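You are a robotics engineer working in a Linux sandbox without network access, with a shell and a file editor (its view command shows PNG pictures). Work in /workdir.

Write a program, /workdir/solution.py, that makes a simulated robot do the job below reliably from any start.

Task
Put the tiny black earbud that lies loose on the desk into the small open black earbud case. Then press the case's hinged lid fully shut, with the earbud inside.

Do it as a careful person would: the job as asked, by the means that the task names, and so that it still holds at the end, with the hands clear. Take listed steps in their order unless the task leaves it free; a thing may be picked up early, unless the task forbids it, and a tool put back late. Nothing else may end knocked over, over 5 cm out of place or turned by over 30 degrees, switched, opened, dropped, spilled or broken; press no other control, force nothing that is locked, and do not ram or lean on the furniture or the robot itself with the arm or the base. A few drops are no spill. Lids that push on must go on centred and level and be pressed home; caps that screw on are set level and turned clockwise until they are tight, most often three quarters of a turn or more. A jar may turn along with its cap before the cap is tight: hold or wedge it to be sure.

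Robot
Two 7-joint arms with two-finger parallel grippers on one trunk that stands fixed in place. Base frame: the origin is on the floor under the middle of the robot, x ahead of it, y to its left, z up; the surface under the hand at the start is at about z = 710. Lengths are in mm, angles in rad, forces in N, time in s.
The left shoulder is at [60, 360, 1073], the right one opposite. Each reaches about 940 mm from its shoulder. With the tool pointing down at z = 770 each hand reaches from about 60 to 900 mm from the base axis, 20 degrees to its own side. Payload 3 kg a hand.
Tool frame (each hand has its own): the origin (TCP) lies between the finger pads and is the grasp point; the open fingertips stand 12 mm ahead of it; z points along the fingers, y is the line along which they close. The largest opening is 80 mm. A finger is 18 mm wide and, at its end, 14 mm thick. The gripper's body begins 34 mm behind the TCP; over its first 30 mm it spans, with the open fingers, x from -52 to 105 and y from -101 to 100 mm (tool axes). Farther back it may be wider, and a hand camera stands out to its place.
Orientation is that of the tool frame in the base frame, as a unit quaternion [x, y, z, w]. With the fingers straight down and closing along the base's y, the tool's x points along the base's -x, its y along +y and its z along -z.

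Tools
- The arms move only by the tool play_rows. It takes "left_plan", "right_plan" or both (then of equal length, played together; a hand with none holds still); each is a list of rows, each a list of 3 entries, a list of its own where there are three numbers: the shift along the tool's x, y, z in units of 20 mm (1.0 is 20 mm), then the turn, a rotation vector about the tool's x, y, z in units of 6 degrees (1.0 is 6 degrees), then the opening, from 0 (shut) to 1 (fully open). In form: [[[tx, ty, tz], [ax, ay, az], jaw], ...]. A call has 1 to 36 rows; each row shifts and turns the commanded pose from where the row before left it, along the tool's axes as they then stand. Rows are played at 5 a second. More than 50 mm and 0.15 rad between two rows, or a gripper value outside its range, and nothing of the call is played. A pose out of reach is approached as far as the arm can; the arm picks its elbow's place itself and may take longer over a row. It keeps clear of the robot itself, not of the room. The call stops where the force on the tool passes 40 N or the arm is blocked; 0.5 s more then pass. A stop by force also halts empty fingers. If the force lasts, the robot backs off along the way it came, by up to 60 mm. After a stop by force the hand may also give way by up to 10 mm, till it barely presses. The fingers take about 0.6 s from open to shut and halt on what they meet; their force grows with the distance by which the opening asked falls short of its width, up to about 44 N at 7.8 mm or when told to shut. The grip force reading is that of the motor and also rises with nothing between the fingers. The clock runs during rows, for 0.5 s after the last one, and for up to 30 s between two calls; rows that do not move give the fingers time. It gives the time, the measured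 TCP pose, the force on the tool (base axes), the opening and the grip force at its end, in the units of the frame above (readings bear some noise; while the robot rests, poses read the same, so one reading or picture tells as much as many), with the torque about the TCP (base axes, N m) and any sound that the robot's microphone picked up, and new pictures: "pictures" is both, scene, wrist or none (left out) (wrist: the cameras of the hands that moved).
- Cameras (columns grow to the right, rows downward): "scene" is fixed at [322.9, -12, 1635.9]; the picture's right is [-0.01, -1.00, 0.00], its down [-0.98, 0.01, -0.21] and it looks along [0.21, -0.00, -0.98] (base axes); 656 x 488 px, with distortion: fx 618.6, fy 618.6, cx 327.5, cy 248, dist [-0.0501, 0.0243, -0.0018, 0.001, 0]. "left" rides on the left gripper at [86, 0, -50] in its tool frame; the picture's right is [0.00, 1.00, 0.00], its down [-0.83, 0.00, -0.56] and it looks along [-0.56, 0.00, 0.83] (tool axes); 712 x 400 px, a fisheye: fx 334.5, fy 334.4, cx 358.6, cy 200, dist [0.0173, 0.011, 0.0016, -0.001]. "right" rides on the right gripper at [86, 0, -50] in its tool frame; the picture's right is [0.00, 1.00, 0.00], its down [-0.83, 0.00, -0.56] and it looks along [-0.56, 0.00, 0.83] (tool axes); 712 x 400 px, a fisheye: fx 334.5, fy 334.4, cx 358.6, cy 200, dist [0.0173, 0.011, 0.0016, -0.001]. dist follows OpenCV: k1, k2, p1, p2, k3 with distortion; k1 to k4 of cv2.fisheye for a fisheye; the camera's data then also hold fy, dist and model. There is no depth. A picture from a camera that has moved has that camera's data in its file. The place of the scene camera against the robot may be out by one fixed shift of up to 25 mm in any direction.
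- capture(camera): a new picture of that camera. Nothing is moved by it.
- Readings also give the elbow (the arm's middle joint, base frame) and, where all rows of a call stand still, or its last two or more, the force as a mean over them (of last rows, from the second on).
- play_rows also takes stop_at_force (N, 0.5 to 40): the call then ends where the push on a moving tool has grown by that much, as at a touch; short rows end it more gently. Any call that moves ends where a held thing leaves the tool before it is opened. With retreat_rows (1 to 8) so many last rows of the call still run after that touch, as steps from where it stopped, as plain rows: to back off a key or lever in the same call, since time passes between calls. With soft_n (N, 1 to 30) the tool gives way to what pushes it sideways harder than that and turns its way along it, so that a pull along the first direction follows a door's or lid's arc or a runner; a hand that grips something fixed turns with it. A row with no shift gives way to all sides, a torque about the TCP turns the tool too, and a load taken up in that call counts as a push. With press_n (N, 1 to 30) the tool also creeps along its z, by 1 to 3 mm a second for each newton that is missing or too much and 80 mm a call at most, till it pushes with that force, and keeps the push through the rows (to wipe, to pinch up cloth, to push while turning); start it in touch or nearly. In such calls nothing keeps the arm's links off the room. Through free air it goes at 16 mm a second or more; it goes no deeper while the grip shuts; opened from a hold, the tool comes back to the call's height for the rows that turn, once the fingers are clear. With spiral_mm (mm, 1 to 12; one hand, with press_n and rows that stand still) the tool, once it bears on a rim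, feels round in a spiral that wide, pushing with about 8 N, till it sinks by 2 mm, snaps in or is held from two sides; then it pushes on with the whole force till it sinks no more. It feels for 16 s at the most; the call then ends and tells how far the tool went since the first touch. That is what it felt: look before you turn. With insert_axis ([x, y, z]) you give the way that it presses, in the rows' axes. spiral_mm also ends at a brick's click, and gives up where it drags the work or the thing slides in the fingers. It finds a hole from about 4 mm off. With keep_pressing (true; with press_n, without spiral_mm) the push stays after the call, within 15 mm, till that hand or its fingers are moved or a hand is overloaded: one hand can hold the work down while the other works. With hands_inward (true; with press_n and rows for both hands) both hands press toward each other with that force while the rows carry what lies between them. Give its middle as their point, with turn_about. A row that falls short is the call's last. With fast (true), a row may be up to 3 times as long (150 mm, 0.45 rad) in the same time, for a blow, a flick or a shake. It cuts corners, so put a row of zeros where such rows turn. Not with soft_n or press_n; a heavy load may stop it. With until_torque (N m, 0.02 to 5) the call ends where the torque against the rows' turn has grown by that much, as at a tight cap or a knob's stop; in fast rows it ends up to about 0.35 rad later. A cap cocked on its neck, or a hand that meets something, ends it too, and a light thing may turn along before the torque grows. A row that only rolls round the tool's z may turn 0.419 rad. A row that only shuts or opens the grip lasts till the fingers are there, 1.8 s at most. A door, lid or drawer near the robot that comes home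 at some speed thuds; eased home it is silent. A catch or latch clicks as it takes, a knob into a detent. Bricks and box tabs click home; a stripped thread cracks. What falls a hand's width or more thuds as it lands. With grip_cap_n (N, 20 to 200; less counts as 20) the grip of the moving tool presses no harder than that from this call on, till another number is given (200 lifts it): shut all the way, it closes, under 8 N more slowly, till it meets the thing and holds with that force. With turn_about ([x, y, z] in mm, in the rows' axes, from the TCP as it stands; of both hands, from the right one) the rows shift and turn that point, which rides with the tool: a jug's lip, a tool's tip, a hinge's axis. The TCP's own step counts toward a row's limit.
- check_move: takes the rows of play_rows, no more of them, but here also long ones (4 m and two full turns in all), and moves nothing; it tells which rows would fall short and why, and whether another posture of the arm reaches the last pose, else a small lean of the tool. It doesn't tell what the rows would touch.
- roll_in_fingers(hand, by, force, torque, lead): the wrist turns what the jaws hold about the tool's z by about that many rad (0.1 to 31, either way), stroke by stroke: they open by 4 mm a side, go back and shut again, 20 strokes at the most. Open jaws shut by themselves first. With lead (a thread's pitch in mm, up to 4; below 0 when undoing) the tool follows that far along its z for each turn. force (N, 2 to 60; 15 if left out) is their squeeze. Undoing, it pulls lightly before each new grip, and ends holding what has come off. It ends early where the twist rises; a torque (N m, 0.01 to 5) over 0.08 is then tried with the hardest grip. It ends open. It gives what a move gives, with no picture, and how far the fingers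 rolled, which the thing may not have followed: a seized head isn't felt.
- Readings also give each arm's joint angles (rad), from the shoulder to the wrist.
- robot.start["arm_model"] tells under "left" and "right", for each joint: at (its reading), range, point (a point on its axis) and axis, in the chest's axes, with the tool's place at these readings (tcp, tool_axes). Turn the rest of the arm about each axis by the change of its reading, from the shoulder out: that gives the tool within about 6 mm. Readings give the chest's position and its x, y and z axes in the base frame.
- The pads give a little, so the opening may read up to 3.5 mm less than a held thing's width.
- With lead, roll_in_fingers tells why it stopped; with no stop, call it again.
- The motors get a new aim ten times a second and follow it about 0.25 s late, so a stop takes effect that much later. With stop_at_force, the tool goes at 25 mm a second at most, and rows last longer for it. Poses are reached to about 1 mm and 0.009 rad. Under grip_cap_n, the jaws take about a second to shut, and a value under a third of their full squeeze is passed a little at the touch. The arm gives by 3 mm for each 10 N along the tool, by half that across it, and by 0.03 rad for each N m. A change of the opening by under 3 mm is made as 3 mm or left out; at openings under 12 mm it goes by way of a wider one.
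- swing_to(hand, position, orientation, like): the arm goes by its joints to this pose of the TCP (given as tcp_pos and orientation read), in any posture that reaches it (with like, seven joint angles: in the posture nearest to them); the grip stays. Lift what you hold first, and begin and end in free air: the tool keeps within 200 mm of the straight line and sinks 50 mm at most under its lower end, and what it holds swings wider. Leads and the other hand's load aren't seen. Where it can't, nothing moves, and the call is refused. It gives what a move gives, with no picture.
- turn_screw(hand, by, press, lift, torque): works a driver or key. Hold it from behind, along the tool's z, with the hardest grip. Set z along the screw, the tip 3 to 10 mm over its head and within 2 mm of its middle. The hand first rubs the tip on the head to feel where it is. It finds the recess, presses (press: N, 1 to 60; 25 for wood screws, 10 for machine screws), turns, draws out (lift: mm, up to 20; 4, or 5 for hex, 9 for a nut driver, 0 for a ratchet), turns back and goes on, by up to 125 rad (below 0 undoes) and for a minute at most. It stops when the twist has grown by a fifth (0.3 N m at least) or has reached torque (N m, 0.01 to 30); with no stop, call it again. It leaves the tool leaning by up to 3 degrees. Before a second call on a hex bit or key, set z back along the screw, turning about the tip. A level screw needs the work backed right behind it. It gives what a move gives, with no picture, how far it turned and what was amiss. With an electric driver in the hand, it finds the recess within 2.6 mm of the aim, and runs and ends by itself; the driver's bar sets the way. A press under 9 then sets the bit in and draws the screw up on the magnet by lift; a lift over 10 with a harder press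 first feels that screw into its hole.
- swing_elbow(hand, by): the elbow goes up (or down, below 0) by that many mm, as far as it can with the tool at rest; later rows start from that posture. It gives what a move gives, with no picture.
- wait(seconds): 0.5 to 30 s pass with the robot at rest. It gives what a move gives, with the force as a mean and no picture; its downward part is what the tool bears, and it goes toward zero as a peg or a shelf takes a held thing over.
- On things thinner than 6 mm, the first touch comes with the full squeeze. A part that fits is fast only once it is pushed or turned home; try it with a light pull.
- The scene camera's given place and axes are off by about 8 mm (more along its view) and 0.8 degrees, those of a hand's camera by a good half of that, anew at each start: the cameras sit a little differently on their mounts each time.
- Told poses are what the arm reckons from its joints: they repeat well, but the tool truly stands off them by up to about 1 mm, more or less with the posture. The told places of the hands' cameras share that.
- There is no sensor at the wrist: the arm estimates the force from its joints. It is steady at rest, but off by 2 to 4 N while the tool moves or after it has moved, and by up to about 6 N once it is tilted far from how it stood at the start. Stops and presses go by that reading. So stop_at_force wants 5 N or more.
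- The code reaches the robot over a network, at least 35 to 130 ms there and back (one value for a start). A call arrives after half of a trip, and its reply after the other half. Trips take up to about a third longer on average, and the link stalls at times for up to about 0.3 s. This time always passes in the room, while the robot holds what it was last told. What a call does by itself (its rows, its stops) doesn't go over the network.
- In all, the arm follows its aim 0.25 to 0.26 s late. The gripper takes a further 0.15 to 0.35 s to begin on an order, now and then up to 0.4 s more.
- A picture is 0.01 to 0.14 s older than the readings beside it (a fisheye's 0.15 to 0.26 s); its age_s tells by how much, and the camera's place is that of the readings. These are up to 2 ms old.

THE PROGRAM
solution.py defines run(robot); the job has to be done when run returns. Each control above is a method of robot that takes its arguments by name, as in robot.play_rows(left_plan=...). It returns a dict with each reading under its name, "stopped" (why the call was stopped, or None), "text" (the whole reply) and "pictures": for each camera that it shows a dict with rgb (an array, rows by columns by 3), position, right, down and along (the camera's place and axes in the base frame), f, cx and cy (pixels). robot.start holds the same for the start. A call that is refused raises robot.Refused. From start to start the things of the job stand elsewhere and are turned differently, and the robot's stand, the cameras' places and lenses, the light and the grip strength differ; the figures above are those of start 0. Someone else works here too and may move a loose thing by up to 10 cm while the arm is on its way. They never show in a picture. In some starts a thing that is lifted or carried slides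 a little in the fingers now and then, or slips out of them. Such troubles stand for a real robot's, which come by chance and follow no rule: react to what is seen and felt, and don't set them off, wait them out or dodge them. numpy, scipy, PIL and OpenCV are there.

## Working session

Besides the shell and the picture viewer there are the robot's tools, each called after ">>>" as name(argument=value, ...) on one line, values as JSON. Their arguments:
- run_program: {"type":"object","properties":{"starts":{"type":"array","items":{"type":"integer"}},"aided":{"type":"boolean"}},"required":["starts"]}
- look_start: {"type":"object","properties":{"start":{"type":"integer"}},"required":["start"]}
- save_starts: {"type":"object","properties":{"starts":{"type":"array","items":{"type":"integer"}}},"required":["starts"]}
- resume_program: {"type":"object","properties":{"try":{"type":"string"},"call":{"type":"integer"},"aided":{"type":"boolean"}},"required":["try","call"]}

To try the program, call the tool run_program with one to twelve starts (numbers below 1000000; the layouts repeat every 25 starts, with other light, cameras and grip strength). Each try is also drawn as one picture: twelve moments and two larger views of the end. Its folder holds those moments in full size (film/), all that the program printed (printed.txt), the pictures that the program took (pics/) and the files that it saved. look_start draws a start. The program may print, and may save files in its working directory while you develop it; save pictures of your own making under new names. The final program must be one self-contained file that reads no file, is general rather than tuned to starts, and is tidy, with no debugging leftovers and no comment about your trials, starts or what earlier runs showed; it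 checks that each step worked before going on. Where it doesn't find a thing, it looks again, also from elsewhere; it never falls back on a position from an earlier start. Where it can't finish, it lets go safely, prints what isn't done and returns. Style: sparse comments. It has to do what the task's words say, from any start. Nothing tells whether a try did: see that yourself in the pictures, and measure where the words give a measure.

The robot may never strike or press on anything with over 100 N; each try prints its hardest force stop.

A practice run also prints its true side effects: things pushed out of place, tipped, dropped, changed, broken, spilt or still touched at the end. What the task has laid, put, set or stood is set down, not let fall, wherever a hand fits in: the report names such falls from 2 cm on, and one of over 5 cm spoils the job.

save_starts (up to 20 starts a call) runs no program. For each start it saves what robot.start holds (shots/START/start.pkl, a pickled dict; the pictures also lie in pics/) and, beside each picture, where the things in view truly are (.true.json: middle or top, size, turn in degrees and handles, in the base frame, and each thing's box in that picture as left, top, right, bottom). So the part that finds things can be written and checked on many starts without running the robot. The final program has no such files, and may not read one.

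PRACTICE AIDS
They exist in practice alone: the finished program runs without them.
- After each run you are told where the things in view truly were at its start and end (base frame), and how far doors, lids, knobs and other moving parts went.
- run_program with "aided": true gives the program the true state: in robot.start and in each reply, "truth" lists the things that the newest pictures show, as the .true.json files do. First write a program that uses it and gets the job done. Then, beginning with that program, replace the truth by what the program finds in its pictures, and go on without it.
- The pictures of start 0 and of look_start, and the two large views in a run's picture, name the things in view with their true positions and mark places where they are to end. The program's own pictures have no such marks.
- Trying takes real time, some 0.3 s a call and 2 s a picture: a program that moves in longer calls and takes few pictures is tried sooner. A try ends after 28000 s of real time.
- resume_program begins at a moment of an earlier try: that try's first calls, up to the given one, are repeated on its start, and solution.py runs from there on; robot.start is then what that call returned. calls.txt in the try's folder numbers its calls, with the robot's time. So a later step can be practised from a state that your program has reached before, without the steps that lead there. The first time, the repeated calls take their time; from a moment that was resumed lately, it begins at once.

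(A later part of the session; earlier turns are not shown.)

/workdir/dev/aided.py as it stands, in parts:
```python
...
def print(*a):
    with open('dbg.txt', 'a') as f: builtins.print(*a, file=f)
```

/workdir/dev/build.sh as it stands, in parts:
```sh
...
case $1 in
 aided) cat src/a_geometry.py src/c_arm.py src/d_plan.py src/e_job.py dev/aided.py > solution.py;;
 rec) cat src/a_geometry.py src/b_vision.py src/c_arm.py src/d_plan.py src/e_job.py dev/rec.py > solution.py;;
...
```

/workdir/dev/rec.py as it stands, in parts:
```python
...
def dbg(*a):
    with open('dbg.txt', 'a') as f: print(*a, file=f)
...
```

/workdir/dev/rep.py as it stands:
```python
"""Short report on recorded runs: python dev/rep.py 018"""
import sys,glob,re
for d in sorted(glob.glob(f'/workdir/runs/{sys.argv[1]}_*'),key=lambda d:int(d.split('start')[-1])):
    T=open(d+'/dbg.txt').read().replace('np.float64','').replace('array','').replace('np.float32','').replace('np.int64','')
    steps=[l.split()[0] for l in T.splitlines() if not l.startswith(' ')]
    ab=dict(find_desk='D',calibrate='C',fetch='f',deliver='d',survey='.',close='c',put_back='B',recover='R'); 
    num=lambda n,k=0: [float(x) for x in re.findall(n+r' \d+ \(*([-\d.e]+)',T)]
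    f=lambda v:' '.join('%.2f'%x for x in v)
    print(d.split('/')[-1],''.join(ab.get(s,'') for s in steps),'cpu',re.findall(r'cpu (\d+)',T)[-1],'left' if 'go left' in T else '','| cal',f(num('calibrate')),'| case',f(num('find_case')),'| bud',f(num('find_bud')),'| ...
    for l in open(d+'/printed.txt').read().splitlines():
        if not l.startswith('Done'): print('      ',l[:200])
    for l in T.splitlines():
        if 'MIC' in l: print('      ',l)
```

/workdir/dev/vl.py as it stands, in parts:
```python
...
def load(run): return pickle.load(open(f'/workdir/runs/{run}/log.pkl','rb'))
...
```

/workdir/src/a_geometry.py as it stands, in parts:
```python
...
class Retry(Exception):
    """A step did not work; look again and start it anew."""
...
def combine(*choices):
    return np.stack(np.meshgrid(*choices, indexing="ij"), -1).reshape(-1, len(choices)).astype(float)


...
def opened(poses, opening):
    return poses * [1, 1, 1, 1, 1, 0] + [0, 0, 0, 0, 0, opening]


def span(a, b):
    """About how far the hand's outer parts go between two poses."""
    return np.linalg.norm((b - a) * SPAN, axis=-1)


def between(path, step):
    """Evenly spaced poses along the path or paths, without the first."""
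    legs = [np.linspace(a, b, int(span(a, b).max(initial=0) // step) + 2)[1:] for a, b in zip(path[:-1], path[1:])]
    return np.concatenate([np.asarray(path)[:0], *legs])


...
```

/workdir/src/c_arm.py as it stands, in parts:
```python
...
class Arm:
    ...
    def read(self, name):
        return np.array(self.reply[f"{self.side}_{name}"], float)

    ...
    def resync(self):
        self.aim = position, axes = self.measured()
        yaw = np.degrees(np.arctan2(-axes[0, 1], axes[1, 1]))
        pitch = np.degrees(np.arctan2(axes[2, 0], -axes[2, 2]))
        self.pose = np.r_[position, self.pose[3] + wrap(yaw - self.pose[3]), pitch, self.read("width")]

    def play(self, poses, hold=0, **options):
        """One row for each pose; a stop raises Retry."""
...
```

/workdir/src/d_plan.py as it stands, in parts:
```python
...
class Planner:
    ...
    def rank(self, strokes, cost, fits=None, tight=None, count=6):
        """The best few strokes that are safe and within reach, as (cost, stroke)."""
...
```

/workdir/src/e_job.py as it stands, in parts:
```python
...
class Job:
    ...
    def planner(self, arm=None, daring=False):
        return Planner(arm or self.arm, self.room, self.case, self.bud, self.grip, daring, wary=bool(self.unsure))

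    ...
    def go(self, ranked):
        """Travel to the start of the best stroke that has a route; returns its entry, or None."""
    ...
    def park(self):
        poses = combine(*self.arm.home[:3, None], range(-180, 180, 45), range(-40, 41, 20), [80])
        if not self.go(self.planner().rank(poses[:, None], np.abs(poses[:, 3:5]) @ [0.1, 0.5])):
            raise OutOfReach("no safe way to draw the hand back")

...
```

```bash
cd /workdir; python - <<'E'
s=open('src/e_job.py').read()
old='''        poses = combine(*self.arm.home[:3, None], range(-180, 180, 45), range(-40, 41, 20), [80])
        if not self.go(self.planner().rank(poses[:, None], np.abs(poses[:, 3:5]) @ [0.1, 0.5])):
'''
new='''        offsets = combine([0], [0], (0, -110, -220), range(-180, 180, 45), (0, -20, 20), [0])
        if not self.go(self.planner().rank(self.arm.home + offsets[:, None], span(0, offsets) / 25)):
'''
assert old in s; open('src/e_job.py','w').write(s.replace(old,new))
E
cat > dev/inject.py <<'E'


# ---- dev: the program drops the earbud itself once, somewhere on its way, to practise the recovery
_move = Arm.move; DROP = {}
def move(self, *path, **o):
    job = JOB[0]
    if not DROP and job.grip is not None and job.step == 'deliver' and span(self.pose, path[-1]) > 60:
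        rng = np.random.default_rng(int(abs(self.robot.start['right_tcp_pos'][0] * 1000 + self.mount[0] * 1e5)))
        poses = between(np.array([self.pose, *path]), 22); k = DROP['k'] = int(rng.uniform(0.15, 1.0) * len(poses)) + 1
        self.play(poses[:k]); dbg('    INJECT drop at', self.pose)
        self.squeezing = False; self.play([opened(self.pose, 24)], hold=4); self.squeezing = True; self.play([self.pose], hold=8); self.resync()
        raise Retry('injected drop')
    return _move(self, *path, **o)
Arm.move = move
E
sed -i 's|^ final)| inject) cat src/a_geometry.py src/b_vision.py src/c_arm.py src/d_plan.py src/e_job.py dev/rec.py dev/inject.py > solution.py;;\n final)|' dev/build.sh; dev/build.sh inject
export OMP_NUM_THREADS=1; python dev/mc.py 15,16, | cut -c1-300; (python dev/mc.py 100 150 bud > /tmp/mb0.txt 2>&1 &)
```

```text
1548 solution.py
seed 15 [516. -26.] -181 | 15 ok room 8 j 0.17 rows 337 laden 24 z48 stray 0.00 t26 grip[p-24 r8 o46 d4] put[p0 r26 fall1 tilt24] shut[p-12 r24] shut[p0 r38] put[p-18 r29]
seed 16 [593.  47.] -136 | 16 ok room 18 j 0.12 rows 484 laden 34 z79 stray 0.70 t102 draw[p42 r19 120mm] gripL[p12 r33 o46 d-12] putL[p12 r20 fall14 tilt0] shutL[p0 r22] shutL[p-12 r24] putL[p-30 r20]
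```

>>> run_program(starts=[128,129,131,135,137,139], aided=true)

```text
start 128: the program ran to its end; ended at 392 s after 206 calls; force stops 0; side effects: none; picture: runs/028_start128/film.png
truly, at the start (base frame, mm): earbud middle [568.0, 4.0, 716.0], turned -78.0 degrees; earbud case middle [483.0, 115.0, 720.0], turned 179.0 degrees; earbud case lid middle [482.0, 87.0, 747.0], turned to 100.0 degrees (shut 0.0, open 100.0); microphone mute button middle [571.0, 190.0, 893.0], slid to -0.0 (shut 0.0, open 2.0); microphone middle [564.0, 174.0, 860.0], turned to -0.0 degrees (shut -10.0, open 45.0); microphone arm middle [585.0, 296.0, 813.0], turned to 0.0 degrees (shut -50.0, open 15.0); microphone forearm middle [656.0, 290.0, 884.0], turned to -0.0 degrees (shut -40.0, open 60.0); left ctrl key middle [556.0, -246.0, 729.0], slid to -0.0 (shut 0.0, open 3.0); left shift key middle [575.0, -255.0, 730.0], slid to -0.0 (shut 0.0, open 3.0); caps key middle [594.0, -251.0, 731.0], slid to -0.0 (shut 0.0, open 3.0); sys key middle [556.0, -270.0, 729.0], slid to -0.0 (shut 0.0, open 3.0); tab key middle [613.0, -248.0, 732.0], slid to -0.0 (shut 0.0, open 3.0); tick key middle [632.0, -244.0, 733.0], slid to -0.0 (shut 0.0, open 3.0); a key middle [594.0, -277.0, 731.0], slid to -0.0 (shut 0.0, open 3.0); z key middle [575.0, -286.0, 730.0], slid to -0.0 (shut 0.0, open 3.0); left alt key middle [556.0, -293.0, 729.0], slid to -0.0 (shut 0.0, open 3.0)
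truly, at the end (base frame, mm): earbud middle [468.0, 109.0, 720.0], turned 116.0 degrees; earbud case middle [483.0, 113.0, 720.0], turned 179.0 degrees; earbud case lid middle [483.0, 113.0, 736.0], turned to -0.0 degrees (shut 0.0, open 100.0); microphone arm middle [585.0, 296.0, 813.0], turned to 0.0 degrees (shut -50.0, open 15.0); microphone mute button middle [571.0, 190.0, 893.0], slid to -0.0 (shut 0.0, open 2.0); microphone forearm middle [656.0, 290.0, 884.0], turned to -0.0 degrees (shut -40.0, open 60.0); aluminium wrist rest middle [493.0, -390.0, 722.0], turned -90.0 degrees; right alt key middle [556.0, -434.0, 729.0], slid to -0.0 (shut 0.0, open 3.0); fn key middle [556.0, -453.0, 729.0], slid to -0.0 (shut 0.0, open 3.0); microphone middle [564.0, 174.0, 860.0], turned to -0.0 degrees (shut -10.0, open 45.0); right ctrl key middle [556.0, -472.0, 729.0], slid to -0.0 (shut 0.0, open 3.0); left key middle [556.0, -491.0, 729.0], slid to -0.0 (shut 0.0, open 3.0); down key middle [556.0, -510.0, 729.0], slid to -0.0 (shut 0.0, open 3.0); space key middle [556.0, -365.0, 729.0], slid to -0.0 (shut 0.0, open 3.0); dot key middle [575.0, -438.0, 730.0], slid to -0.0 (shut 0.0, open 3.0); slash key middle [575.0, -457.0, 730.0], slid to -0.0 (shut 0.0, open 3.0)
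truly, parts that move: earbud case lid turns from 0 (shut) to 100 (open) degrees: 100 at the start, -0 to 100 on the way, -0 at the end; microphone mute button slides from 0 (shut) to 2 (open) mm: -0 at the start, -0 to -0 on the way, -0 at the end; microphone turns from -10 (shut) to 45 (open) degrees: -0 at the start, -0 to -0 on the way, -0 at the end; microphone arm turns from -50 (shut) to 15 (open) degrees: 0 at the start, 0 to 0 on the way, 0 at the end; microphone forearm turns from -40 (shut) to 60 (open) degrees: -0 at the start, -0 to -0 on the way, -0 at the end; left ctrl key slides from 0 (shut) to 3 (open) mm: -0 at the start, -0 to -0 on the way, -0 at the end; left shift key slides from 0 (shut) to 3 (open) mm: -0 at the start, -0 to -0 on the way, -0 at the end; caps key slides from 0 (shut) to 3 (open) mm: -0 at the start, -0 to -0 on the way, -0 at the end
Trying again: injected drop.
Trying again: the earbud is nowhere to be seen.
Trying again: the earbud is nowhere to be seen.
Trying again: the earbud is nowhere to be seen.
Trying again: the earbud is nowhere to be seen.
Done: the earbud is in the case and the lid is shut.

start 129: the program ran to its end; ended at 280 s after 172 calls; force stops 0; side effects: none; picture: runs/028_start129/film.png
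truly, at the start (base frame, mm): earbud middle [644.0, -54.0, 716.0], turned 143.0 degrees; earbud case middle [554.0, -12.0, 720.0], turned 176.0 degrees; earbud case lid middle [552.0, -39.0, 747.0], turned to 100.0 degrees (shut 0.0, open 100.0); microphone mute button middle [621.0, 90.0, 893.0], slid to -0.0 (shut 0.0, open 2.0); microphone forearm middle [706.0, 190.0, 884.0], turned to -0.0 degrees (shut -40.0, open 60.0); microphone arm middle [635.0, 196.0, 813.0], turned to 0.0 degrees (shut -50.0, open 15.0); microphone middle [614.0, 74.0, 860.0], turned to -0.0 degrees (shut -10.0, open 45.0); caps key middle [644.0, -351.0, 731.0], slid to -0.0 (shut 0.0, open 3.0); tab key middle [663.0, -348.0, 732.0], slid to -0.0 (shut 0.0, open 3.0); left ctrl key middle [606.0, -346.0, 729.0], slid to -0.0 (shut 0.0, open 3.0); tick key middle [682.0, -344.0, 733.0], slid to -0.0 (shut 0.0, open 3.0); left shift key middle [625.0, -356.0, 730.0], slid to -0.0 (shut 0.0, open 3.0); esc key middle [701.0, -344.0, 734.0], slid to -0.0 (shut 0.0, open 3.0); one key middle [682.0, -363.0, 733.0], slid to -0.0 (shut 0.0, open 3.0); sys key middle [606.0, -370.0, 729.0], slid to -0.0 (shut 0.0, open 3.0); q key middle [663.0, -372.0, 732.0], slid to -0.0 (shut 0.0, open 3.0)
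truly, at the end (base frame, mm): earbud middle [566.0, -89.0, 723.0], turned -88.0 degrees; earbud case middle [553.0, -83.0, 720.0], turned -178.0 degrees; earbud case lid middle [553.0, -86.0, 741.0], turned to 14.9 degrees (shut 0.0, open 100.0); aluminium wrist rest middle [543.0, -490.0, 722.0], turned -90.0 degrees; space key middle [606.0, -465.0, 729.0], slid to -0.0 (shut 0.0, open 3.0); left alt key middle [606.0, -393.0, 729.0], slid to -0.0 (shut 0.0, open 3.0); sys key middle [606.0, -370.0, 729.0], slid to -0.0 (shut 0.0, open 3.0); v key middle [625.0, -443.0, 730.0], slid to -0.0 (shut 0.0, open 3.0); c key middle [625.0, -424.0, 730.0], slid to -0.0 (shut 0.0, open 3.0); b key middle [625.0, -462.0, 730.0], slid to -0.0 (shut 0.0, open 3.0); right alt key middle [606.0, -534.0, 729.0], slid to -0.0 (shut 0.0, open 3.0); left ctrl key middle [606.0, -346.0, 729.0], slid to -0.0 (shut 0.0, open 3.0); x key middle [625.0, -405.0, 730.0], slid to -0.0 (shut 0.0, open 3.0); n key middle [625.0, -481.0, 730.0], slid to -0.0 (shut 0.0, open 3.0); z key middle [625.0, -386.0, 730.0], slid to -0.0 (shut 0.0, open 3.0); m key middle [625.0, -500.0, 730.0], slid to -0.0 (shut 0.0, open 3.0)
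truly, parts that move: earbud case lid turns from 0 (shut) to 100 (open) degrees: 100 at the start, 2.5 to 100 on the way, 14.9 at the end; microphone mute button slides from 0 (shut) to 2 (open) mm: -0 at the start, -0 to -0 on the way, -0 at the end; microphone forearm turns from -40 (shut) to 60 (open) degrees: -0 at the start, -0 to -0 on the way, -0 at the end; microphone arm turns from -50 (shut) to 15 (open) degrees: 0 at the start, 0 to 0 on the way, 0 at the end; microphone turns from -10 (shut) to 45 (open) degrees: -0 at the start, -0 to -0 on the way, -0 at the end; caps key slides from 0 (shut) to 3 (open) mm: -0 at the start, -0 to -0 on the way, -0 at the end; tab key slides from 0 (shut) to 3 (open) mm: -0 at the start, -0 to -0 on the way, -0 at the end; left ctrl key slides from 0 (shut) to 3 (open) mm: -0 at the start, -0 to -0 on the way, -0 at the end
Trying again: the case is not seen where it was.
Trying again: injected drop.
Trying again: the lid does not stay down.
Trying again: the lid does not stay down.
Trying again: the lid does not stay down.
Trying again: the lid does not stay down.
Not done: the lid is not shut; the case is out of its place.

start 131: the program ran to its end; ended at 188 s after 103 calls; force stops 0; side effects: none; picture: runs/028_start131/film.png
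truly, at the start (base frame, mm): earbud middle [524.0, 9.0, 716.0], turned 24.0 degrees; earbud case middle [476.0, 72.0, 720.0], turned 16.0 degrees; earbud case lid middle [469.0, 98.0, 747.0], turned to 100.0 degrees (shut 0.0, open 100.0); microphone forearm middle [656.0, 290.0, 884.0], turned to -0.0 degrees (shut -40.0, open 60.0); microphone mute button middle [571.0, 190.0, 893.0], slid to -0.0 (shut 0.0, open 2.0); microphone arm middle [585.0, 296.0, 813.0], turned to 0.0 degrees (shut -50.0, open 15.0); microphone middle [564.0, 174.0, 860.0], turned to -0.0 degrees (shut -10.0, open 45.0); headset middle [650.0, 435.0, 801.0], turned -90.0 degrees; left ctrl key middle [556.0, -246.0, 729.0], slid to -0.0 (shut 0.0, open 3.0); caps key middle [594.0, -251.0, 731.0], slid to -0.0 (shut 0.0, open 3.0); left shift key middle [575.0, -255.0, 730.0], slid to -0.0 (shut 0.0, open 3.0); tab key middle [613.0, -248.0, 732.0], slid to -0.0 (shut 0.0, open 3.0); brown phone middle [807.0, -109.0, 828.0], turned 1.0 degrees; tick key middle [632.0, -244.0, 733.0], slid to -0.0 (shut 0.0, open 3.0); esc key middle [651.0, -244.0, 734.0], slid to -0.0 (shut 0.0, open 3.0); sys key middle [556.0, -270.0, 729.0], slid to -0.0 (shut 0.0, open 3.0)
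truly, at the end (base frame, mm): earbud case middle [476.0, 76.0, 720.0], turned 17.0 degrees; earbud case lid middle [476.0, 76.0, 736.0], turned to -0.0 degrees (shut 0.0, open 100.0); microphone arm middle [585.0, 296.0, 813.0], turned to 0.0 degrees (shut -50.0, open 15.0); microphone mute button middle [571.0, 190.0, 893.0], slid to -0.0 (shut 0.0, open 2.0); microphone forearm middle [656.0, 290.0, 884.0], turned to -0.0 degrees (shut -40.0, open 60.0); aluminium wrist rest middle [493.0, -390.0, 722.0], turned -90.0 degrees; microphone middle [564.0, 174.0, 860.0], turned to -0.0 degrees (shut -10.0, open 45.0); right alt key middle [556.0, -434.0, 729.0], slid to -0.0 (shut 0.0, open 3.0); fn key middle [556.0, -453.0, 729.0], slid to -0.0 (shut 0.0, open 3.0); right ctrl key middle [556.0, -472.0, 729.0], slid to -0.0 (shut 0.0, open 3.0); left key middle [556.0, -491.0, 729.0], slid to -0.0 (shut 0.0, open 3.0); down key middle [556.0, -510.0, 729.0], slid to -0.0 (shut 0.0, open 3.0); space key middle [556.0, -365.0, 729.0], slid to -0.0 (shut 0.0, open 3.0); dot key middle [575.0, -438.0, 730.0], slid to -0.0 (shut 0.0, open 3.0); slash key middle [575.0, -457.0, 730.0], slid to -0.0 (shut 0.0, open 3.0); comma key middle [575.0, -419.0, 730.0], slid to -0.0 (shut 0.0, open 3.0)
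truly, parts that move: earbud case lid turns from 0 (shut) to 100 (open) degrees: 100 at the start, -0 to 100 on the way, -0 at the end; microphone forearm turns from -40 (shut) to 60 (open) degrees: -0 at the start, -0 to -0 on the way, -0 at the end; microphone mute button slides from 0 (shut) to 2 (open) mm: -0 at the start, -0 to -0 on the way, -0 at the end; microphone arm turns from -50 (shut) to 15 (open) degrees: 0 at the start, 0 to 0 on the way, 0 at the end; microphone turns from -10 (shut) to 45 (open) degrees: -0 at the start, -0 to -0 on the way, -0 at the end; left ctrl key slides from 0 (shut) to 3 (open) mm: -0 at the start, -0 to -0 on the way, -0 at the end; caps key slides from 0 (shut) to 3 (open) mm: -0 at the start, -0 to -0 on the way, -0 at the end; left shift key slides from 0 (shut) to 3 (open) mm: -0 at the start, -0 to -0 on the way, -0 at the end
Trying again: injected drop.
Done: the earbud is in the case and the lid is shut.

start 135: the program ran to its end; ended at 183 s after 94 calls; force stops 0; side effects: none; picture: runs/028_start135/film.png
truly, at the start (base frame, mm): earbud middle [515.0, -61.0, 716.0], turned -140.0 degrees; earbud case middle [425.0, 32.0, 720.0], turned -34.0 degrees; earbud case lid middle [440.0, 55.0, 747.0], turned to 100.0 degrees (shut 0.0, open 100.0); microphone forearm middle [606.0, 240.0, 884.0], turned to -0.0 degrees (shut -40.0, open 60.0); microphone mute button middle [521.0, 141.0, 893.0], slid to -0.0 (shut 0.0, open 2.0); microphone middle [514.0, 124.0, 860.0], turned to -0.0 degrees (shut -10.0, open 45.0); microphone arm middle [535.0, 246.0, 813.0], turned to 0.0 degrees (shut -50.0, open 15.0); brown phone middle [757.0, -159.0, 828.0], turned 1.0 degrees; headset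 middle [600.0, 385.0, 801.0], turned -90.0 degrees; left ctrl key middle [506.0, -296.0, 729.0], slid to -0.0 (shut 0.0, open 3.0); caps key middle [544.0, -301.0, 731.0], slid to -0.0 (shut 0.0, open 3.0); tab key middle [563.0, -298.0, 732.0], slid to -0.0 (shut 0.0, open 3.0); tick key middle [582.0, -293.0, 733.0], slid to -0.0 (shut 0.0, open 3.0); left shift key middle [525.0, -305.0, 730.0], slid to -0.0 (shut 0.0, open 3.0); esc key middle [601.0, -293.0, 734.0], slid to -0.0 (shut 0.0, open 3.0); one key middle [582.0, -312.0, 733.0], slid to -0.0 (shut 0.0, open 3.0)
truly, at the end (base frame, mm): earbud middle [429.0, 50.0, 721.0], turned 146.0 degrees; earbud case middle [429.0, 39.0, 720.0], turned -35.0 degrees; earbud case lid middle [429.0, 39.0, 736.0], turned to -0.0 degrees (shut 0.0, open 100.0); microphone forearm middle [606.0, 240.0, 884.0], turned to -0.0 degrees (shut -40.0, open 60.0); microphone arm middle [535.0, 246.0, 813.0], turned to 0.0 degrees (shut -50.0, open 15.0); aluminium wrist rest middle [443.0, -440.0, 722.0], turned -90.0 degrees; space key middle [506.0, -415.0, 729.0], slid to -0.0 (shut 0.0, open 3.0); right alt key middle [506.0, -483.0, 729.0], slid to -0.0 (shut 0.0, open 3.0); headset middle [600.0, 385.0, 801.0], turned -90.0 degrees; fn key middle [506.0, -502.0, 729.0], slid to -0.0 (shut 0.0, open 3.0); n key middle [525.0, -431.0, 730.0], slid to -0.0 (shut 0.0, open 3.0); m key middle [525.0, -450.0, 730.0], slid to -0.0 (shut 0.0, open 3.0); microphone mute button middle [521.0, 141.0, 893.0], slid to -0.0 (shut 0.0, open 2.0); b key middle [525.0, -412.0, 730.0], slid to -0.0 (shut 0.0, open 3.0); comma key middle [525.0, -469.0, 730.0], slid to -0.0 (shut 0.0, open 3.0); v key middle [525.0, -393.0, 730.0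], slid to -0.0 (shut 0.0, open 3.0)
truly, parts that move: earbud case lid turns from 0 (shut) to 100 (open) degrees: 100 at the start, -0 to 100 on the way, -0 at the end; microphone forearm turns from -40 (shut) to 60 (open) degrees: -0 at the start, -0 to -0 on the way, -0 at the end; microphone mute button slides from 0 (shut) to 2 (open) mm: -0 at the start, -0 to -0 on the way, -0 at the end; microphone turns from -10 (shut) to 45 (open) degrees: -0 at the start, -0 to -0 on the way, -0 at the end; microphone arm turns from -50 (shut) to 15 (open) degrees: 0 at the start, 0 to 0 on the way, 0 at the end; left ctrl key slides from 0 (shut) to 3 (open) mm: -0 at the start, -0 to -0 on the way, -0 at the end; caps key slides from 0 (shut) to 3 (open) mm: -0 at the start, -0 to -0 on the way, -0 at the end; tab key slides from 0 (shut) to 3 (open) mm: -0 at the start, -0 to -0 on the way, -0 at the end
Trying again: injected drop.
Trying again: the arm stopped: stopped in row 2 (right hand): the held thing left the tool; the commanded pose is now the measured one.
Done: the earbud is in the case and the lid is shut.

start 137: the program ran to its end; ended at 335 s after 162 calls; force stops 0; side effects: none; picture: runs/028_start137/film.png
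truly, at the start (base frame, mm): earbud middle [407.0, -101.0, 716.0], turned -37.0 degrees; earbud case middle [514.0, -100.0, 720.0], turned -105.0 degrees; earbud case lid middle [540.0, -107.0, 747.0], turned to 100.0 degrees (shut 0.0, open 100.0); microphone forearm middle [606.0, 190.0, 884.0], turned to -0.0 degrees (shut -40.0, open 60.0); microphone mute button middle [521.0, 90.0, 893.0], slid to -0.0 (shut 0.0, open 2.0); microphone middle [514.0, 74.0, 860.0], turned to -0.0 degrees (shut -10.0, open 45.0); microphone arm middle [535.0, 196.0, 813.0], turned to 0.0 degrees (shut -50.0, open 15.0); steel tumbler middle [711.0, -44.0, 796.0], turned -90.0 degrees; headset middle [600.0, 335.0, 801.0], turned -90.0 degrees; lantern dial middle [922.0, 149.0, 848.0], turned to 120.0 degrees (shut 0.0, open 180.0); lantern handle middle [922.0, 149.0, 836.0], turned to 0.0 degrees (shut -80.0, open 80.0); left ctrl key middle [506.0, -346.0, 729.0], slid to -0.0 (shut 0.0, open 3.0); left shift key middle [525.0, -355.0, 730.0], slid to -0.0 (shut 0.0, open 3.0); sys key middle [506.0, -370.0, 729.0], slid to -0.0 (shut 0.0, open 3.0); caps key middle [544.0, -351.0, 731.0], slid to -0.0 (shut 0.0, open 3.0); left alt key middle [506.0, -393.0, 729.0], slid to -0.0 (shut 0.0, open 3.0)
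truly, at the end (base frame, mm): earbud middle [510.0, -85.0, 720.0], turned -132.0 degrees; earbud case middle [511.0, -86.0, 720.0], turned -122.0 degrees; earbud case lid middle [511.0, -86.0, 736.0], turned to -0.0 degrees (shut 0.0, open 100.0); aluminium wrist rest middle [443.0, -490.0, 722.0], turned -90.0 degrees; space key middle [506.0, -465.0, 729.0], slid to -0.0 (shut 0.0, open 3.0); left alt key middle [506.0, -393.0, 729.0], slid to -0.0 (shut 0.0, open 3.0); v key middle [525.0, -443.0, 730.0], slid to -0.0 (shut 0.0, open 3.0); c key middle [525.0, -424.0, 730.0], slid to -0.0 (shut 0.0, open 3.0); b key middle [525.0, -462.0, 730.0], slid to -0.0 (shut 0.0, open 3.0); sys key middle [506.0, -370.0, 729.0], slid to -0.0 (shut 0.0, open 3.0); x key middle [525.0, -405.0, 730.0], slid to -0.0 (shut 0.0, open 3.0); n key middle [525.0, -481.0, 730.0], slid to -0.0 (shut 0.0, open 3.0); z key middle [525.0, -386.0, 730.0], slid to -0.0 (shut 0.0, open 3.0); m key middle [525.0, -500.0, 730.0], slid to -0.0 (shut 0.0, open 3.0); right alt key middle [506.0, -534.0, 729.0], slid to -0.0 (shut 0.0, open 3.0); f key middle [544.0, -434.0, 731.0], slid to -0.0 (shut 0.0, open 3.0)
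truly, parts that move: earbud case lid turns from 0 (shut) to 100 (open) degrees: 100 at the start, -0 to 100 on the way, -0 at the end; microphone forearm turns from -40 (shut) to 60 (open) degrees: -0 at the start, -0 to -0 on the way, -0 at the end; microphone mute button slides from 0 (shut) to 2 (open) mm: -0 at the start, -0 to -0 on the way, -0 at the end; microphone turns from -10 (shut) to 45 (open) degrees: -0 at the start, -0 to -0 on the way, -0 at the end; microphone arm turns from -50 (shut) to 15 (open) degrees: 0 at the start, 0 to 0 on the way, 0 at the end; lantern dial turns from 0 (shut) to 180 (open) degrees: 120 at the start, 120 to 120 on the way, 120 at the end; lantern handle turns from -80 (shut) to 80 (open) degrees: 0 at the start, 0 to 0 on the way, 0 at the end; left ctrl key slides from 0 (shut) to 3 (open) mm: -0 at the start, -0 to -0 on the way, -0 at the end
Trying again: injected drop.
Trying again: the earbud is not seen where it was.
Done: the earbud is in the case and the lid is shut.

start 139: the program ran to its end; ended at 310 s after 158 calls; force stops 0; side effects: none; picture: runs/028_start139/film.png
truly, at the start (base frame, mm): earbud middle [202.0, -49.0, 716.0], turned -121.0 degrees; earbud case middle [415.0, -12.0, 720.0], turned -49.0 degrees; earbud case lid middle [436.0, 6.0, 747.0], turned to 100.0 degrees (shut 0.0, open 100.0); microphone forearm middle [406.0, 190.0, 884.0], turned to -0.0 degrees (shut -40.0, open 60.0); lantern dial middle [722.0, 149.0, 848.0], turned to 120.0 degrees (shut 0.0, open 180.0); lantern handle middle [722.0, 149.0, 836.0], turned to 0.0 degrees (shut -80.0, open 80.0); brown phone middle [557.0, -209.0, 828.0], turned 1.0 degrees; small monitor middle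 [578.0, -468.0, 846.0], turned to -0.0 degrees (shut 0.0, open 20.0); wide monitor middle [695.0, -474.0, 1135.0], turned to 0.0 degrees (shut -5.0, open 5.0); headset middle [400.0, 335.0, 801.0], turned -90.0 degrees; table lantern middle [722.0, 149.0, 777.0], turned -98.0 degrees; microphone arm middle [335.0, 196.0, 813.0], turned to 0.0 degrees (shut -50.0, open 15.0); esc key middle [401.0, -344.0, 734.0], slid to -0.0 (shut 0.0, open 3.0); function one key middle [401.0, -363.0, 734.0], slid to -0.0 (shut 0.0, open 3.0); tick key middle [382.0, -344.0, 733.0], slid to -0.0 (shut 0.0, open 3.0); function two key middle [401.0, -382.0, 734.0], slid to -0.0 (shut 0.0, open 3.0)
truly, at the end (base frame, mm): earbud case middle [402.0, -21.0, 720.0], turned -35.0 degrees; earbud case lid middle [402.0, -21.0, 736.0], turned to -0.0 degrees (shut 0.0, open 100.0); small monitor middle [578.0, -468.0, 846.0], turned to -0.0 degrees (shut 0.0, open 20.0); wide monitor middle [695.0, -474.0, 1135.0], turned to 0.0 degrees (shut -5.0, open 5.0); microphone forearm middle [406.0, 190.0, 884.0], turned to -0.0 degrees (shut -40.0, open 60.0); headset middle [400.0, 335.0, 801.0], turned -90.0 degrees; function five key middle [401.0, -439.0, 734.0], slid to -0.0 (shut 0.0, open 3.0); function six key middle [401.0, -458.0, 734.0], slid to -0.0 (shut 0.0, open 3.0); function four key middle [401.0, -420.0, 734.0], slid to -0.0 (shut 0.0, open 3.0); five key middle [382.0, -439.0, 733.0], slid to -0.0 (shut 0.0, open 3.0); six key middle [382.0, -458.0, 733.0], slid to -0.0 (shut 0.0, open 3.0); four key middle [382.0, -420.0, 733.0], slid to -0.0 (shut 0.0, open 3.0); function seven key middle [401.0, -477.0, 734.0], slid to -0.0 (shut 0.0, open 3.0); function three key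 middle [401.0, -401.0, 734.0], slid to -0.0 (shut 0.0, open 3.0); seven key middle [382.0, -477.0, 733.0], slid to -0.0 (shut 0.0, open 3.0); t key middle [363.0, -448.0, 732.0], slid to -0.0 (shut 0.0, open 3.0)
truly, parts that move: earbud case lid turns from 0 (shut) to 100 (open) degrees: 100 at the start, -0 to 100 on the way, -0 at the end; microphone forearm turns from -40 (shut) to 60 (open) degrees: -0 at the start, -0 to -0 on the way, -0 at the end; lantern dial turns from 0 (shut) to 180 (open) degrees: 120 at the start, 120 to 120 on the way, 120 at the end; lantern handle turns from -80 (shut) to 80 (open) degrees: 0 at the start, 0 to 0 on the way, 0 at the end; small monitor turns from 0 (shut) to 20 (open) degrees: -0 at the start, -0 to -0 on the way, -0 at the end; wide monitor turns from -5 (shut) to 5 (open) degrees: 0 at the start, 0 to 0 on the way, 0 at the end; microphone arm turns from -50 (shut) to 15 (open) degrees: 0 at the start, 0 to 0 on the way, 0 at the end; esc key slides from 0 (shut) to 3 (open) mm: -0 at the start, -0 to -0 on the way, -0 at the end
Trying again: the earbud is not seen where it was.
Trying again: injected drop.
Done: the earbud is in the case and the lid is shut.
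```

```bash
cd /workdir; python dev/rep.py 028 | grep -v Trying | cut -c1-420; for r in 129 137; do echo == $r; grep -v "^   go" runs/028_start$r/dbg.txt | sed 's/np.float32//g; s/np.float64//g; s/array//g' | cut -c1-130 | awk 'NR>8' | head -75; done
```

```text
028_start128 DCfdR.R.R.R.R.c. cpu 104  | cal 0.89 | case 0.89 0.85 0.94 0.94 0.94 0.93 0.88 | bud 0.95 0.41 0.43 0.34 0.34 0.42 0.46 0.50 0.37 0.41 0.37 0.34 0.25 0.48 0.41 0.50 0.36 0.44 0.49 0.34 0.23 0.50 0.41 0.50 0.45 0.34 0.37 0.37 0.21 0.43 0.38 0.47 0.46 0.38 0.55 0.38 0.27 0.49 0.37 0.32 0.39 | slip 0.94 0.70 | askew -0.84 | filled 0.54 -0.00 0.37 -0.00 0.60 -0.00 -0.00 0.19 0.52 0.59 0.36 -0.00 0.59 0.00 -0
028_start129 DCfR.fdR.c.c.c.c.c.c.cR.cR.cR.c cpu 74  | cal 0.93 | case 0.95 0.81 0.94 0.94 0.93 0.93 0.91 0.93 0.93 0.93 0.93 0.93 | bud 0.93 0.93 0.15 0.52 0.50 0.19 0.38 0.39 0.31 0.39 | slip -0.03 0.94 0.93 0.90 0.78 0.79 0.89 0.81 | askew -1.33 | filled 0.90 0.81 0.85 0.82 0.69 0.67 0.84 0.81 | feel -1.0
       Not done: the lid is not shut; the case is out of its place.
028_start131 DCfdR.c.c. cpu 44  | cal 0.80 0.82 | case 0.89 0.88 0.92 0.92 | bud 0.93 0.49 0.44 0.32 0.33 0.36 0.40 0.25 0.47 | slip 0.90 0.89 0.85 | askew 0.06 | filled 0.49 0.86 0.85 0.56 0.59 0.47 0.59 0.79 | feel -0.3
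028_start135 DCfdRR.c.c. cpu 47  | cal 0.84 | case 0.96 0.93 0.80 0.94 | bud 0.94 0.38 0.30 0.33 0.19 0.35 0.34 0.25 0.45 | slip 0.94 0.86 0.72 | askew -0.50 | filled 0.61 0.79 0.82 0.76 0.75 0.76 0.69 0.77 | feel -0.4
028_start137 DCfdR.f.f.f.fR.fd.fd.c.c. cpu 211  | cal 0.91 | case 0.92 0.94 0.93 0.84 0.88 0.93 0.84 0.86 0.94 0.91 | bud 0.96 0.93 0.92 0.94 0.30 | slip 0.93 0.92 0.92 0.92 0.05 0.77 0.94 0.85 0.75 0.75 | askew 0.11 -1.10 -1.70 | filled 0.90 | feel -0.5
028_start139 DCfR.fdR.f.fd.c.c. cpu 81 left | cal 0.82 0.91 | case 0.96 0.93 0.94 0.93 0.94 0.92 0.93 | bud 0.92 0.24 0.36 0.92 0.31 0.93 0.31 | slip 0.41 0.86 0.91 0.89 0.89 0.91 0.81 | askew -1.93 -2.10 | filled 0.56 0.85 | feel -1.1
== 129
fetch call 11 cpu 6 
     truth [558.0, -82.0, 720.0] 171.0 100.0 [644.0, -54.0, 716.0] 143.0
     slip 3 ((-0.025605561), (0.06712535), ([0., 0., 0.]))
recover call 14 cpu 30 
survey call 16 cpu 30 
     truth [558.0, -82.0, 720.0] 171.0 100.0 [644.0, -54.0, 716.0] 143.0
     find_case 4 ((0.80789924), ([557.42, -83.59, 710.  , 171.46,  81.12]))
     find_bud 4 ((0.92566794), ([644.22, -55.24, 710.  , 143.43]))
fetch call 19 cpu 31 
     truth [558.0, -82.0, 720.0] 171.0 100.0 [644.0, -54.0, 716.0] 143.0
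     slip 5 ((0.93794334), (0.006014943), ([0.  , 0.75, 0.  ]))
     truth [558.0, -82.0, 720.0] 171.0 100.0 [643.0, -55.0, 746.0] 145.0
     askew 6 -1.32957
deliver call 28 cpu 36 
    INJECT drop at [577.25 -67.71 755.14 100.25  -4.96  14.14]
recover call 31 cpu 38 
survey call 34 cpu 38 
     truth [558.0, -82.0, 720.0] 171.0 100.0 [567.0, -81.0, 723.0] -86.0
     find_case 7 ((0.9431884), ([557.6 , -81.98, 710.  , 170.56, 100.96]))
     find_bud 7 ((0.14898653), ([ 522.6 , -297.62,  714.  ,   30.  ]))
     filled 7 0.89626557
     truth [558.0, -82.0, 720.0] 171.0 100.0 [567.0, -81.0, 723.0] -86.0
     find_bud 8 ((0.5249757), ([ 813.61, -147.71,  714.  ,  134.55]))
     filled 8 0.809428
     truth [558.0, -82.0, 720.0] 171.0 100.0 [567.0, -81.0, 723.0] -86.0
     find_bud 9 ((0.49771884), ([ 775.02, -148.46,  714.  ,   12.26]))
     filled 9 0.8487457
     truth [558.0, -82.0, 720.0] 171.0 100.0 [567.0, -81.0, 723.0] -86.0
     find_bud 10 ((0.19247991), ([ 821.44, -150.68,  714.  ,  314.41]))
     filled 10 0.8203877
     truth [558.0, -82.0, 720.0] 171.0 100.0 [567.0, -81.0, 723.0] -86.0
     find_bud 11 ((0.37838334), ([ 637.95, -148.64,  710.  ,  364.26]))
     filled 11 0.6892339
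     truth [558.0, -82.0, 720.0] 171.0 100.0 [567.0, -81.0, 723.0] -86.0
     find_bud 12 ((0.390152), ([ 686.4 , -150.85,  714.  ,   -3.18]))
     filled 12 0.6728412
     truth [558.0, -82.0, 720.0] 171.0 100.0 [567.0, -81.0, 723.0] -86.0
     find_bud 13 ((0.31196618), ([ 822.43, -152.34,  714.  ,  160.37]))
     filled 13 0.8387575
     truth [558.0, -82.0, 720.0] 171.0 100.0 [567.0, -81.0, 723.0] -86.0
     find_bud 14 ((0.39177465), ([ 621.04, -148.76,  714.  ,  180.25]))
     filled 14 0.8123104
close call 58 cpu 54 
     truth [558.0, -82.0, 720.0] 171.0 100.0 [567.0, -81.0, 723.0] -86.0
     slip 15 ((0.9273708), (0.0034965873), ([0., 0., 0.]))
     feel -1.0
survey call 70 cpu 55 
     truth [555.0, -93.0, 720.0] -179.0 32.5 [567.0, -102.0, 723.0] -87.0
     find_case 16 ((0.93619055), ([554.19, -93.63, 710.  , 180.86,  31.57]))
close call 73 cpu 57 
     truth [555.0, -93.0, 720.0] -179.0 32.5 [567.0, -102.0, 723.0] -87.0
     slip 17 ((0.9044053), (0.0003862381), ([0., 0., 0.]))
survey call 79 cpu 58 
     truth [554.0, -87.0, 720.0] -179.0 19.4 [566.0, -93.0, 723.0] -71.0
     find_case 18 ((0.9253245), ([553.09, -86.79, 710.  , 181.06,   5.56]))
close call 82 cpu 60 
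     truth [554.0, -87.0, 720.0] -179.0 19.4 [566.0, -93.0, 723.0] -71.0
     slip 19 ((0.78203315), (0.0), ([0., 0., 0.]))
survey call 88 cpu 62 
     truth [554.0, -87.0, 720.0] -179.0 15.2 [567.0, -93.0, 723.0] -89.0
     find_case 20 ((0.9284656), ([553.03, -87.06, 710.  , 180.96,   3.1 ]))
close call 91 cpu 63 
     truth [554.0, -87.0, 720.0] -179.0 15.2 [567.0, -93.0, 723.0] -89.0
     slip 21 ((0.79481834), (0.0069832206), ([0., 0., 0.]))
survey call 97 cpu 63 
     truth [553.0, -86.0, 720.0] -179.0 15.6 [566.0, -92.0, 723.0] -89.0
     find_case 22 ((0.9101496), ([553.07, -86.39, 710.  , 181.57,  10.57]))
close call 100 cpu 65 
     truth [553.0, -86.0, 720.0] -179.0 15.6 [566.0, -92.0, 723.0] -89.0
     slip 23 ((0.89167047), (0.006152451), ([0., 0., 0.]))
survey call 106 cpu 66 
     truth [553.0, -84.0, 720.0] -178.0 15.8 [566.0, -90.0, 723.0] -88.0
     find_case 24 ((0.92990464), ([552.58, -83.91, 710.  , 181.46,   3.69]))
close call 109 cpu 68 
     truth [553.0, -84.0, 720.0] -178.0 15.8 [566.0, -90.0, 723.0] -88.0
== 137
fetch call 11 cpu 6 
     truth [514.0, -100.0, 720.0] -105.0 100.0 [407.0, -101.0, 716.0] -37.0
     slip 3 ((0.933768), (0.0), ([ 0.  , -0.75,  0.  ]))
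     truth [514.0, -100.0, 720.0] -105.0 100.0 [407.0, -101.0, 746.0] -36.0
     askew 4 0.11372328
deliver call 20 cpu 21 
    INJECT drop at [ 469.78 -118.08  753.89  148.4    -1.08   14.11]
recover call 23 cpu 22 
survey call 26 cpu 22 
     truth [514.0, -100.0, 720.0] -105.0 100.0 [470.0, -118.0, 716.0] -32.0
     find_case 5 ((0.9423752), ([ 513.43, -100.01,  710.  ,  254.91,  100.29]))
     find_bud 5 ((0.92811245), ([ 469.28, -117.99,  710.  ,  330.09]))
fetch call 29 cpu 24 
     truth [514.0, -100.0, 720.0] -105.0 100.0 [470.0, -118.0, 716.0] -32.0
     slip 6 ((0.91851366), (0.0062319636), ([0., 0., 0.]))
survey call 35 cpu 75 
     truth [512.0, -97.0, 720.0] -106.0 100.0 [470.0, -118.0, 716.0] -32.0
     find_case 7 ((0.93145055), ([511.18, -97.13, 710.  , 254.53, 101.14]))
fetch call 38 cpu 77 
     truth [512.0, -97.0, 720.0] -106.0 100.0 [470.0, -118.0, 716.0] -32.0
     slip 8 ((0.92092866), (0.007673919), ([0., 0., 0.]))
survey call 44 cpu 125 
     truth [501.0, -86.0, 720.0] -116.0 100.0 [460.0, -113.0, 716.0] -10.0
     find_case 9 ((0.83917063), ([500.94, -85.96, 710.  , 244.37, 100.49]))
fetch call 47 cpu 126 
     truth [501.0, -86.0, 720.0] -116.0 100.0 [460.0, -113.0, 716.0] -10.0
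     slip 10 ((0.91921204), (0.0), ([0.75, 0.  , 0.  ]))
survey call 53 cpu 169 
     truth [503.0, -83.0, 720.0] -116.0 100.0 [460.0, -113.0, 716.0] -10.0
     find_case 11 ((0.8806606), ([502.98, -83.21, 710.  , 244.48,  99.91]))
fetch call 56 cpu 170 
     truth [503.0, -83.0, 720.0] -116.0 100.0 [460.0, -113.0, 716.0] -10.0
     slip 12 ((0.047418892), (0.5897812), ([-0.75,  0.75,  0.  ]))
recover call 59 cpu 188 
survey call 61 cpu 188 
     truth [503.0, -83.0, 720.0] -116.0 100.0 [460.0, -113.0, 716.0] -10.0
     find_case 13 ((0.93198735), ([502.58, -82.93, 710.  , 244.34, 101.46]))
     find_bud 13 ((0.9200901), ([ 460.28, -112.71,  710.  ,  350.27]))
fetch call 64 cpu 190 
     truth [503.0, -83.0, 720.0] -116.0 100.0 [460.0, -113.0, 716.0] -10.0
     slip 14 ((0.7686322), (0.0), ([-0.75, -0.75,  0.  ]))
     truth [503.0, -83.0, 720.0] -116.0 100.0 [461.0, -113.0, 746.0] -10.0
     askew 15 -1.1047232
deliver call 73 cpu 195 
survey call 77 cpu 196 
     truth [503.0, -83.0, 720.0] -116.0 100.0 [434.0, -47.0, 716.0] -34.0
     find_case 16 ((0.84047693), ([502.61, -83.15, 710.  , 244.12, 100.04]))
     find_bud 16 ((0.94329375), ([434.37, -45.87, 710.  , 321.58]))
fetch call 80 cpu 198 
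     truth [503.0, -83.0, 720.0] -116.0 100.0 [434.0, -47.0, 716.0] -34.0
     slip 17 ((0.9426374), (0.005067587), ([0., 0., 0.]))
     truth [503.0, -83.0, 720.0] -116.0 100.0 [407.0, -56.0, 741.0] -36.0
     askew 18 -1.6999598
deliver call 89 cpu 201 
     truth [503.0, -83.0, 720.0] -116.0 100.0 [502.0, -83.0, 747.0] -125.0
     slip 19 ((0.8549305), (0.0), ([ 0.  , -0.75,  0.  ]))
survey call 96 cpu 203 
     truth [503.0, -83.0, 720.0] -116.0 100.0 [502.0, -82.0, 720.0] -126.0
     find_case 20 ((0.85756785), ([503.06, -83.27, 710.  , 244.35,  99.88]))
     find_bud 20 ((0.2968961), ([ 403.12, -287.82,  714.  ,   17.4 ]))
     filled 20 0.8980184
close call 99 cpu 206 
     truth [503.0, -83.0, 720.0] -116.0 100.0 [502.0, -82.0, 720.0] -126.0
     slip 21 ((0.7460647), (0.0), ([ 0.  , -0.75,  0.  ]))
     feel -0.5
survey call 110 cpu 207 
     truth [511.0, -86.0, 720.0] -122.0 21.1 [510.0, -85.0, 720.0] -132.0
     find_case 22 ((0.93504465), ([511.12, -86.66, 710.  , 237.15,  10.62]))
close call 113 cpu 208 
     truth [511.0, -86.0, 720.0] -122.0 21.1 [510.0, -85.0, 720.0] -132.0
     slip 23 ((0.7515717), (0.0), ([-0.75,  0.75,  0.  ]))
     heard: click
survey call 119 cpu 210 
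     truth [511.0, -86.0, 720.0] -122.0 -0.0 [510.0, -85.0, 720.0] -132.0
     find_case 24 ((0.9122612), ([510.68, -86.29, 710.  , 237.68,  -8.09]))
```

```bash
cd /workdir; cat > /tmp/pulls.py <<'E'
import glob,re,pickle,numpy as np
np.set_printoptions(suppress=True,precision=0,linewidth=200)
for d in sorted(glob.glob('runs/02[4-9]*')):
    L=pickle.load(open(d+'/log.pkl','rb')); M=pickle.load(open(d+'/moves.pkl','rb'))
    pulls=[m for m in M if m['step'] in('fetch','close') and m['poses'][0,2]<745 and len(m['poses'])>4 and abs(m['poses'][2,2]-m['poses'][0,2])<.01 and m['poses'][0,5]>79]
    pairs=[(a,b) for a,b in zip(L,L[1:]) if a['tag']=='fetch' and b['tag']=='survey' and not a['laden'] and a['known']['earbud case'] and b['known']['earbud case'] and np.linalg.norm(b['case'][:2]-a['case'][:2])>3]
    for m,(a,b) in zip(pulls,pairs):
        P=m['poses']; e=P[np.abs(P[:,2]-P[0,2])<.01][-1]; pull=e[:2]-P[0,:2]; c0=a['known']['earbud case']; c1=b['known']['earbud case']; y=np.radians(c0['yaw']); R=np.array([[np.cos(y),np.sin(y)],[-np.sin(y),np.cos(y)]])
        t=np.radians(P[0,3]); f=[P[0,:2]+s*47*np.array([-np.sin(t),np.cos(t)])-c0['centre'][:2] for s in(1,-1)]; f=min(f,key=np.linalg.norm)
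        print(d[5:],'finger',R@f,'pull',R@pull,'pitch %.0f'%P[0,4],'predicted',R@(b['case'][:2]-c0['centre'][:2]),'%.0f'%((b['case'][3]-c0['yaw']+180)%360-180),'real',R@(np.array(c1['centre'][:2])-c0['centre'][:2]),(c1['yaw']-c0['yaw']+180)%360-180)
E
python /tmp/pulls.py;  cat /tmp/mb0.txt | wc -l; grep -E "FAIL|no safe|not drawn|Trace|Error|room [0-4] |room -" /tmp/mb0.txt | cut -c1-300
```

```text
024_start104 finger [13.  2.] pull [23. 19.] pitch 24 predicted [19. 12.] 14 real [17. 16.] 4.0
024_start117 finger [-12.  -0.] pull [-51.  31.] pitch -18 predicted [-47.  24.] -19 real [-46.  27.] -8.0
025_start111 finger [14. -0.] pull [ 54. 107.] pitch -36 predicted [57. 87.] 55 real [54. 96.] 31.0
025_start116 finger [15. -1.] pull [104. -13.] pitch -42 predicted [ 97. -11.] -6 real [ 96. -10.] 0.0
025_start118 finger [-17.  -1.] pull [-70.  27.] pitch 36 predicted [-67.  23.] -17 real [-67.  21.] -8.0
026_start102 finger [-12.  -3.] pull [-45.  -5.] pitch 0 predicted [-39.  -2.] 3 real [-35.  -4.] -1.0
026_start121 finger [ 7. -0.] pull [32. 32.] pitch 6 predicted [28. 23.] 22 real [20. 25.] 4.0
026_start121 finger [10. -4.] pull [ -1. -30.] pitch 6 predicted [  1. -17.] -24 real [  1. -23.] -10.0
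026_start121 finger [ 8. -1.] pull [ -8. -29.] pitch -6 predicted [ -6. -16.] -24 real [ -2. -20.] -18.0
026_start122 finger [12.  1.] pull [ 52. -29.] pitch -24 predicted [ 47. -21.] -18 real [ 45. -19.] -9.0
027_start102 finger [-12.  -3.] pull [-59. -11.] pitch 0 predicted [-53.  -7.] 7 real [-49. -10.] 0.0
027_start108 finger [15. -5.] pull [-29. 101.] pitch -36 predicted [-13.  79.] 83 real [-24.  89.] 11.0
027_start126 finger [-15.   0.] pull [-85.  29.] pitch 48 predicted [-80.  24.] -15 real [-81.  24.] -4.0
027_start127 finger [-13.   2.] pull [-18. -24.] pitch -24 predicted [-16. -14.] 18 real [-13. -13.] 8.0
027_start127 finger [-15.  -3.] pull [-8. 29.] pitch -30 predicted [-8. 17.] -23 real [-9. 25.] -8.0
028_start137 finger [9. 2.] pull [-28. -11.] pitch -6 predicted [-22.  -6.] -11 real [-2. -3.] -1.0
028_start137 finger [12. -1.] pull [-25. -17.] pitch -12 predicted [-19. -10.] -16 real [ -8. -14.] -10.0
028_start137 finger [11.  1.] pull [-30.   2.] pitch -12 predicted [-24.   1.] 3 real [-4.  0.] 0.0
028_start139 finger [-9. -3.] pull [  4. -30.] pitch 6 predicted [  1. -17.] 25 real [  1. -25.] 10.0
13
seed 102 [540. 157.] 162 | 2 FAIL room 18 j 0.37 rows 1070 laden 0 z0 stray 0.59 t379 draw[p-30 r21 30mm] draw[p-6 r23 30mm] draw[p6 r23 30mm] draw[p-18 r22 30mm] draw[p-18 r24 30mm] draw[p-18 r22 30mm] draw[p-18 r24 30mm] draw[p-18 r22 30mm] draw[p-18 r24 30mm] draw[p-18 r22 30mm] draw[p-18 r24 30m
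```

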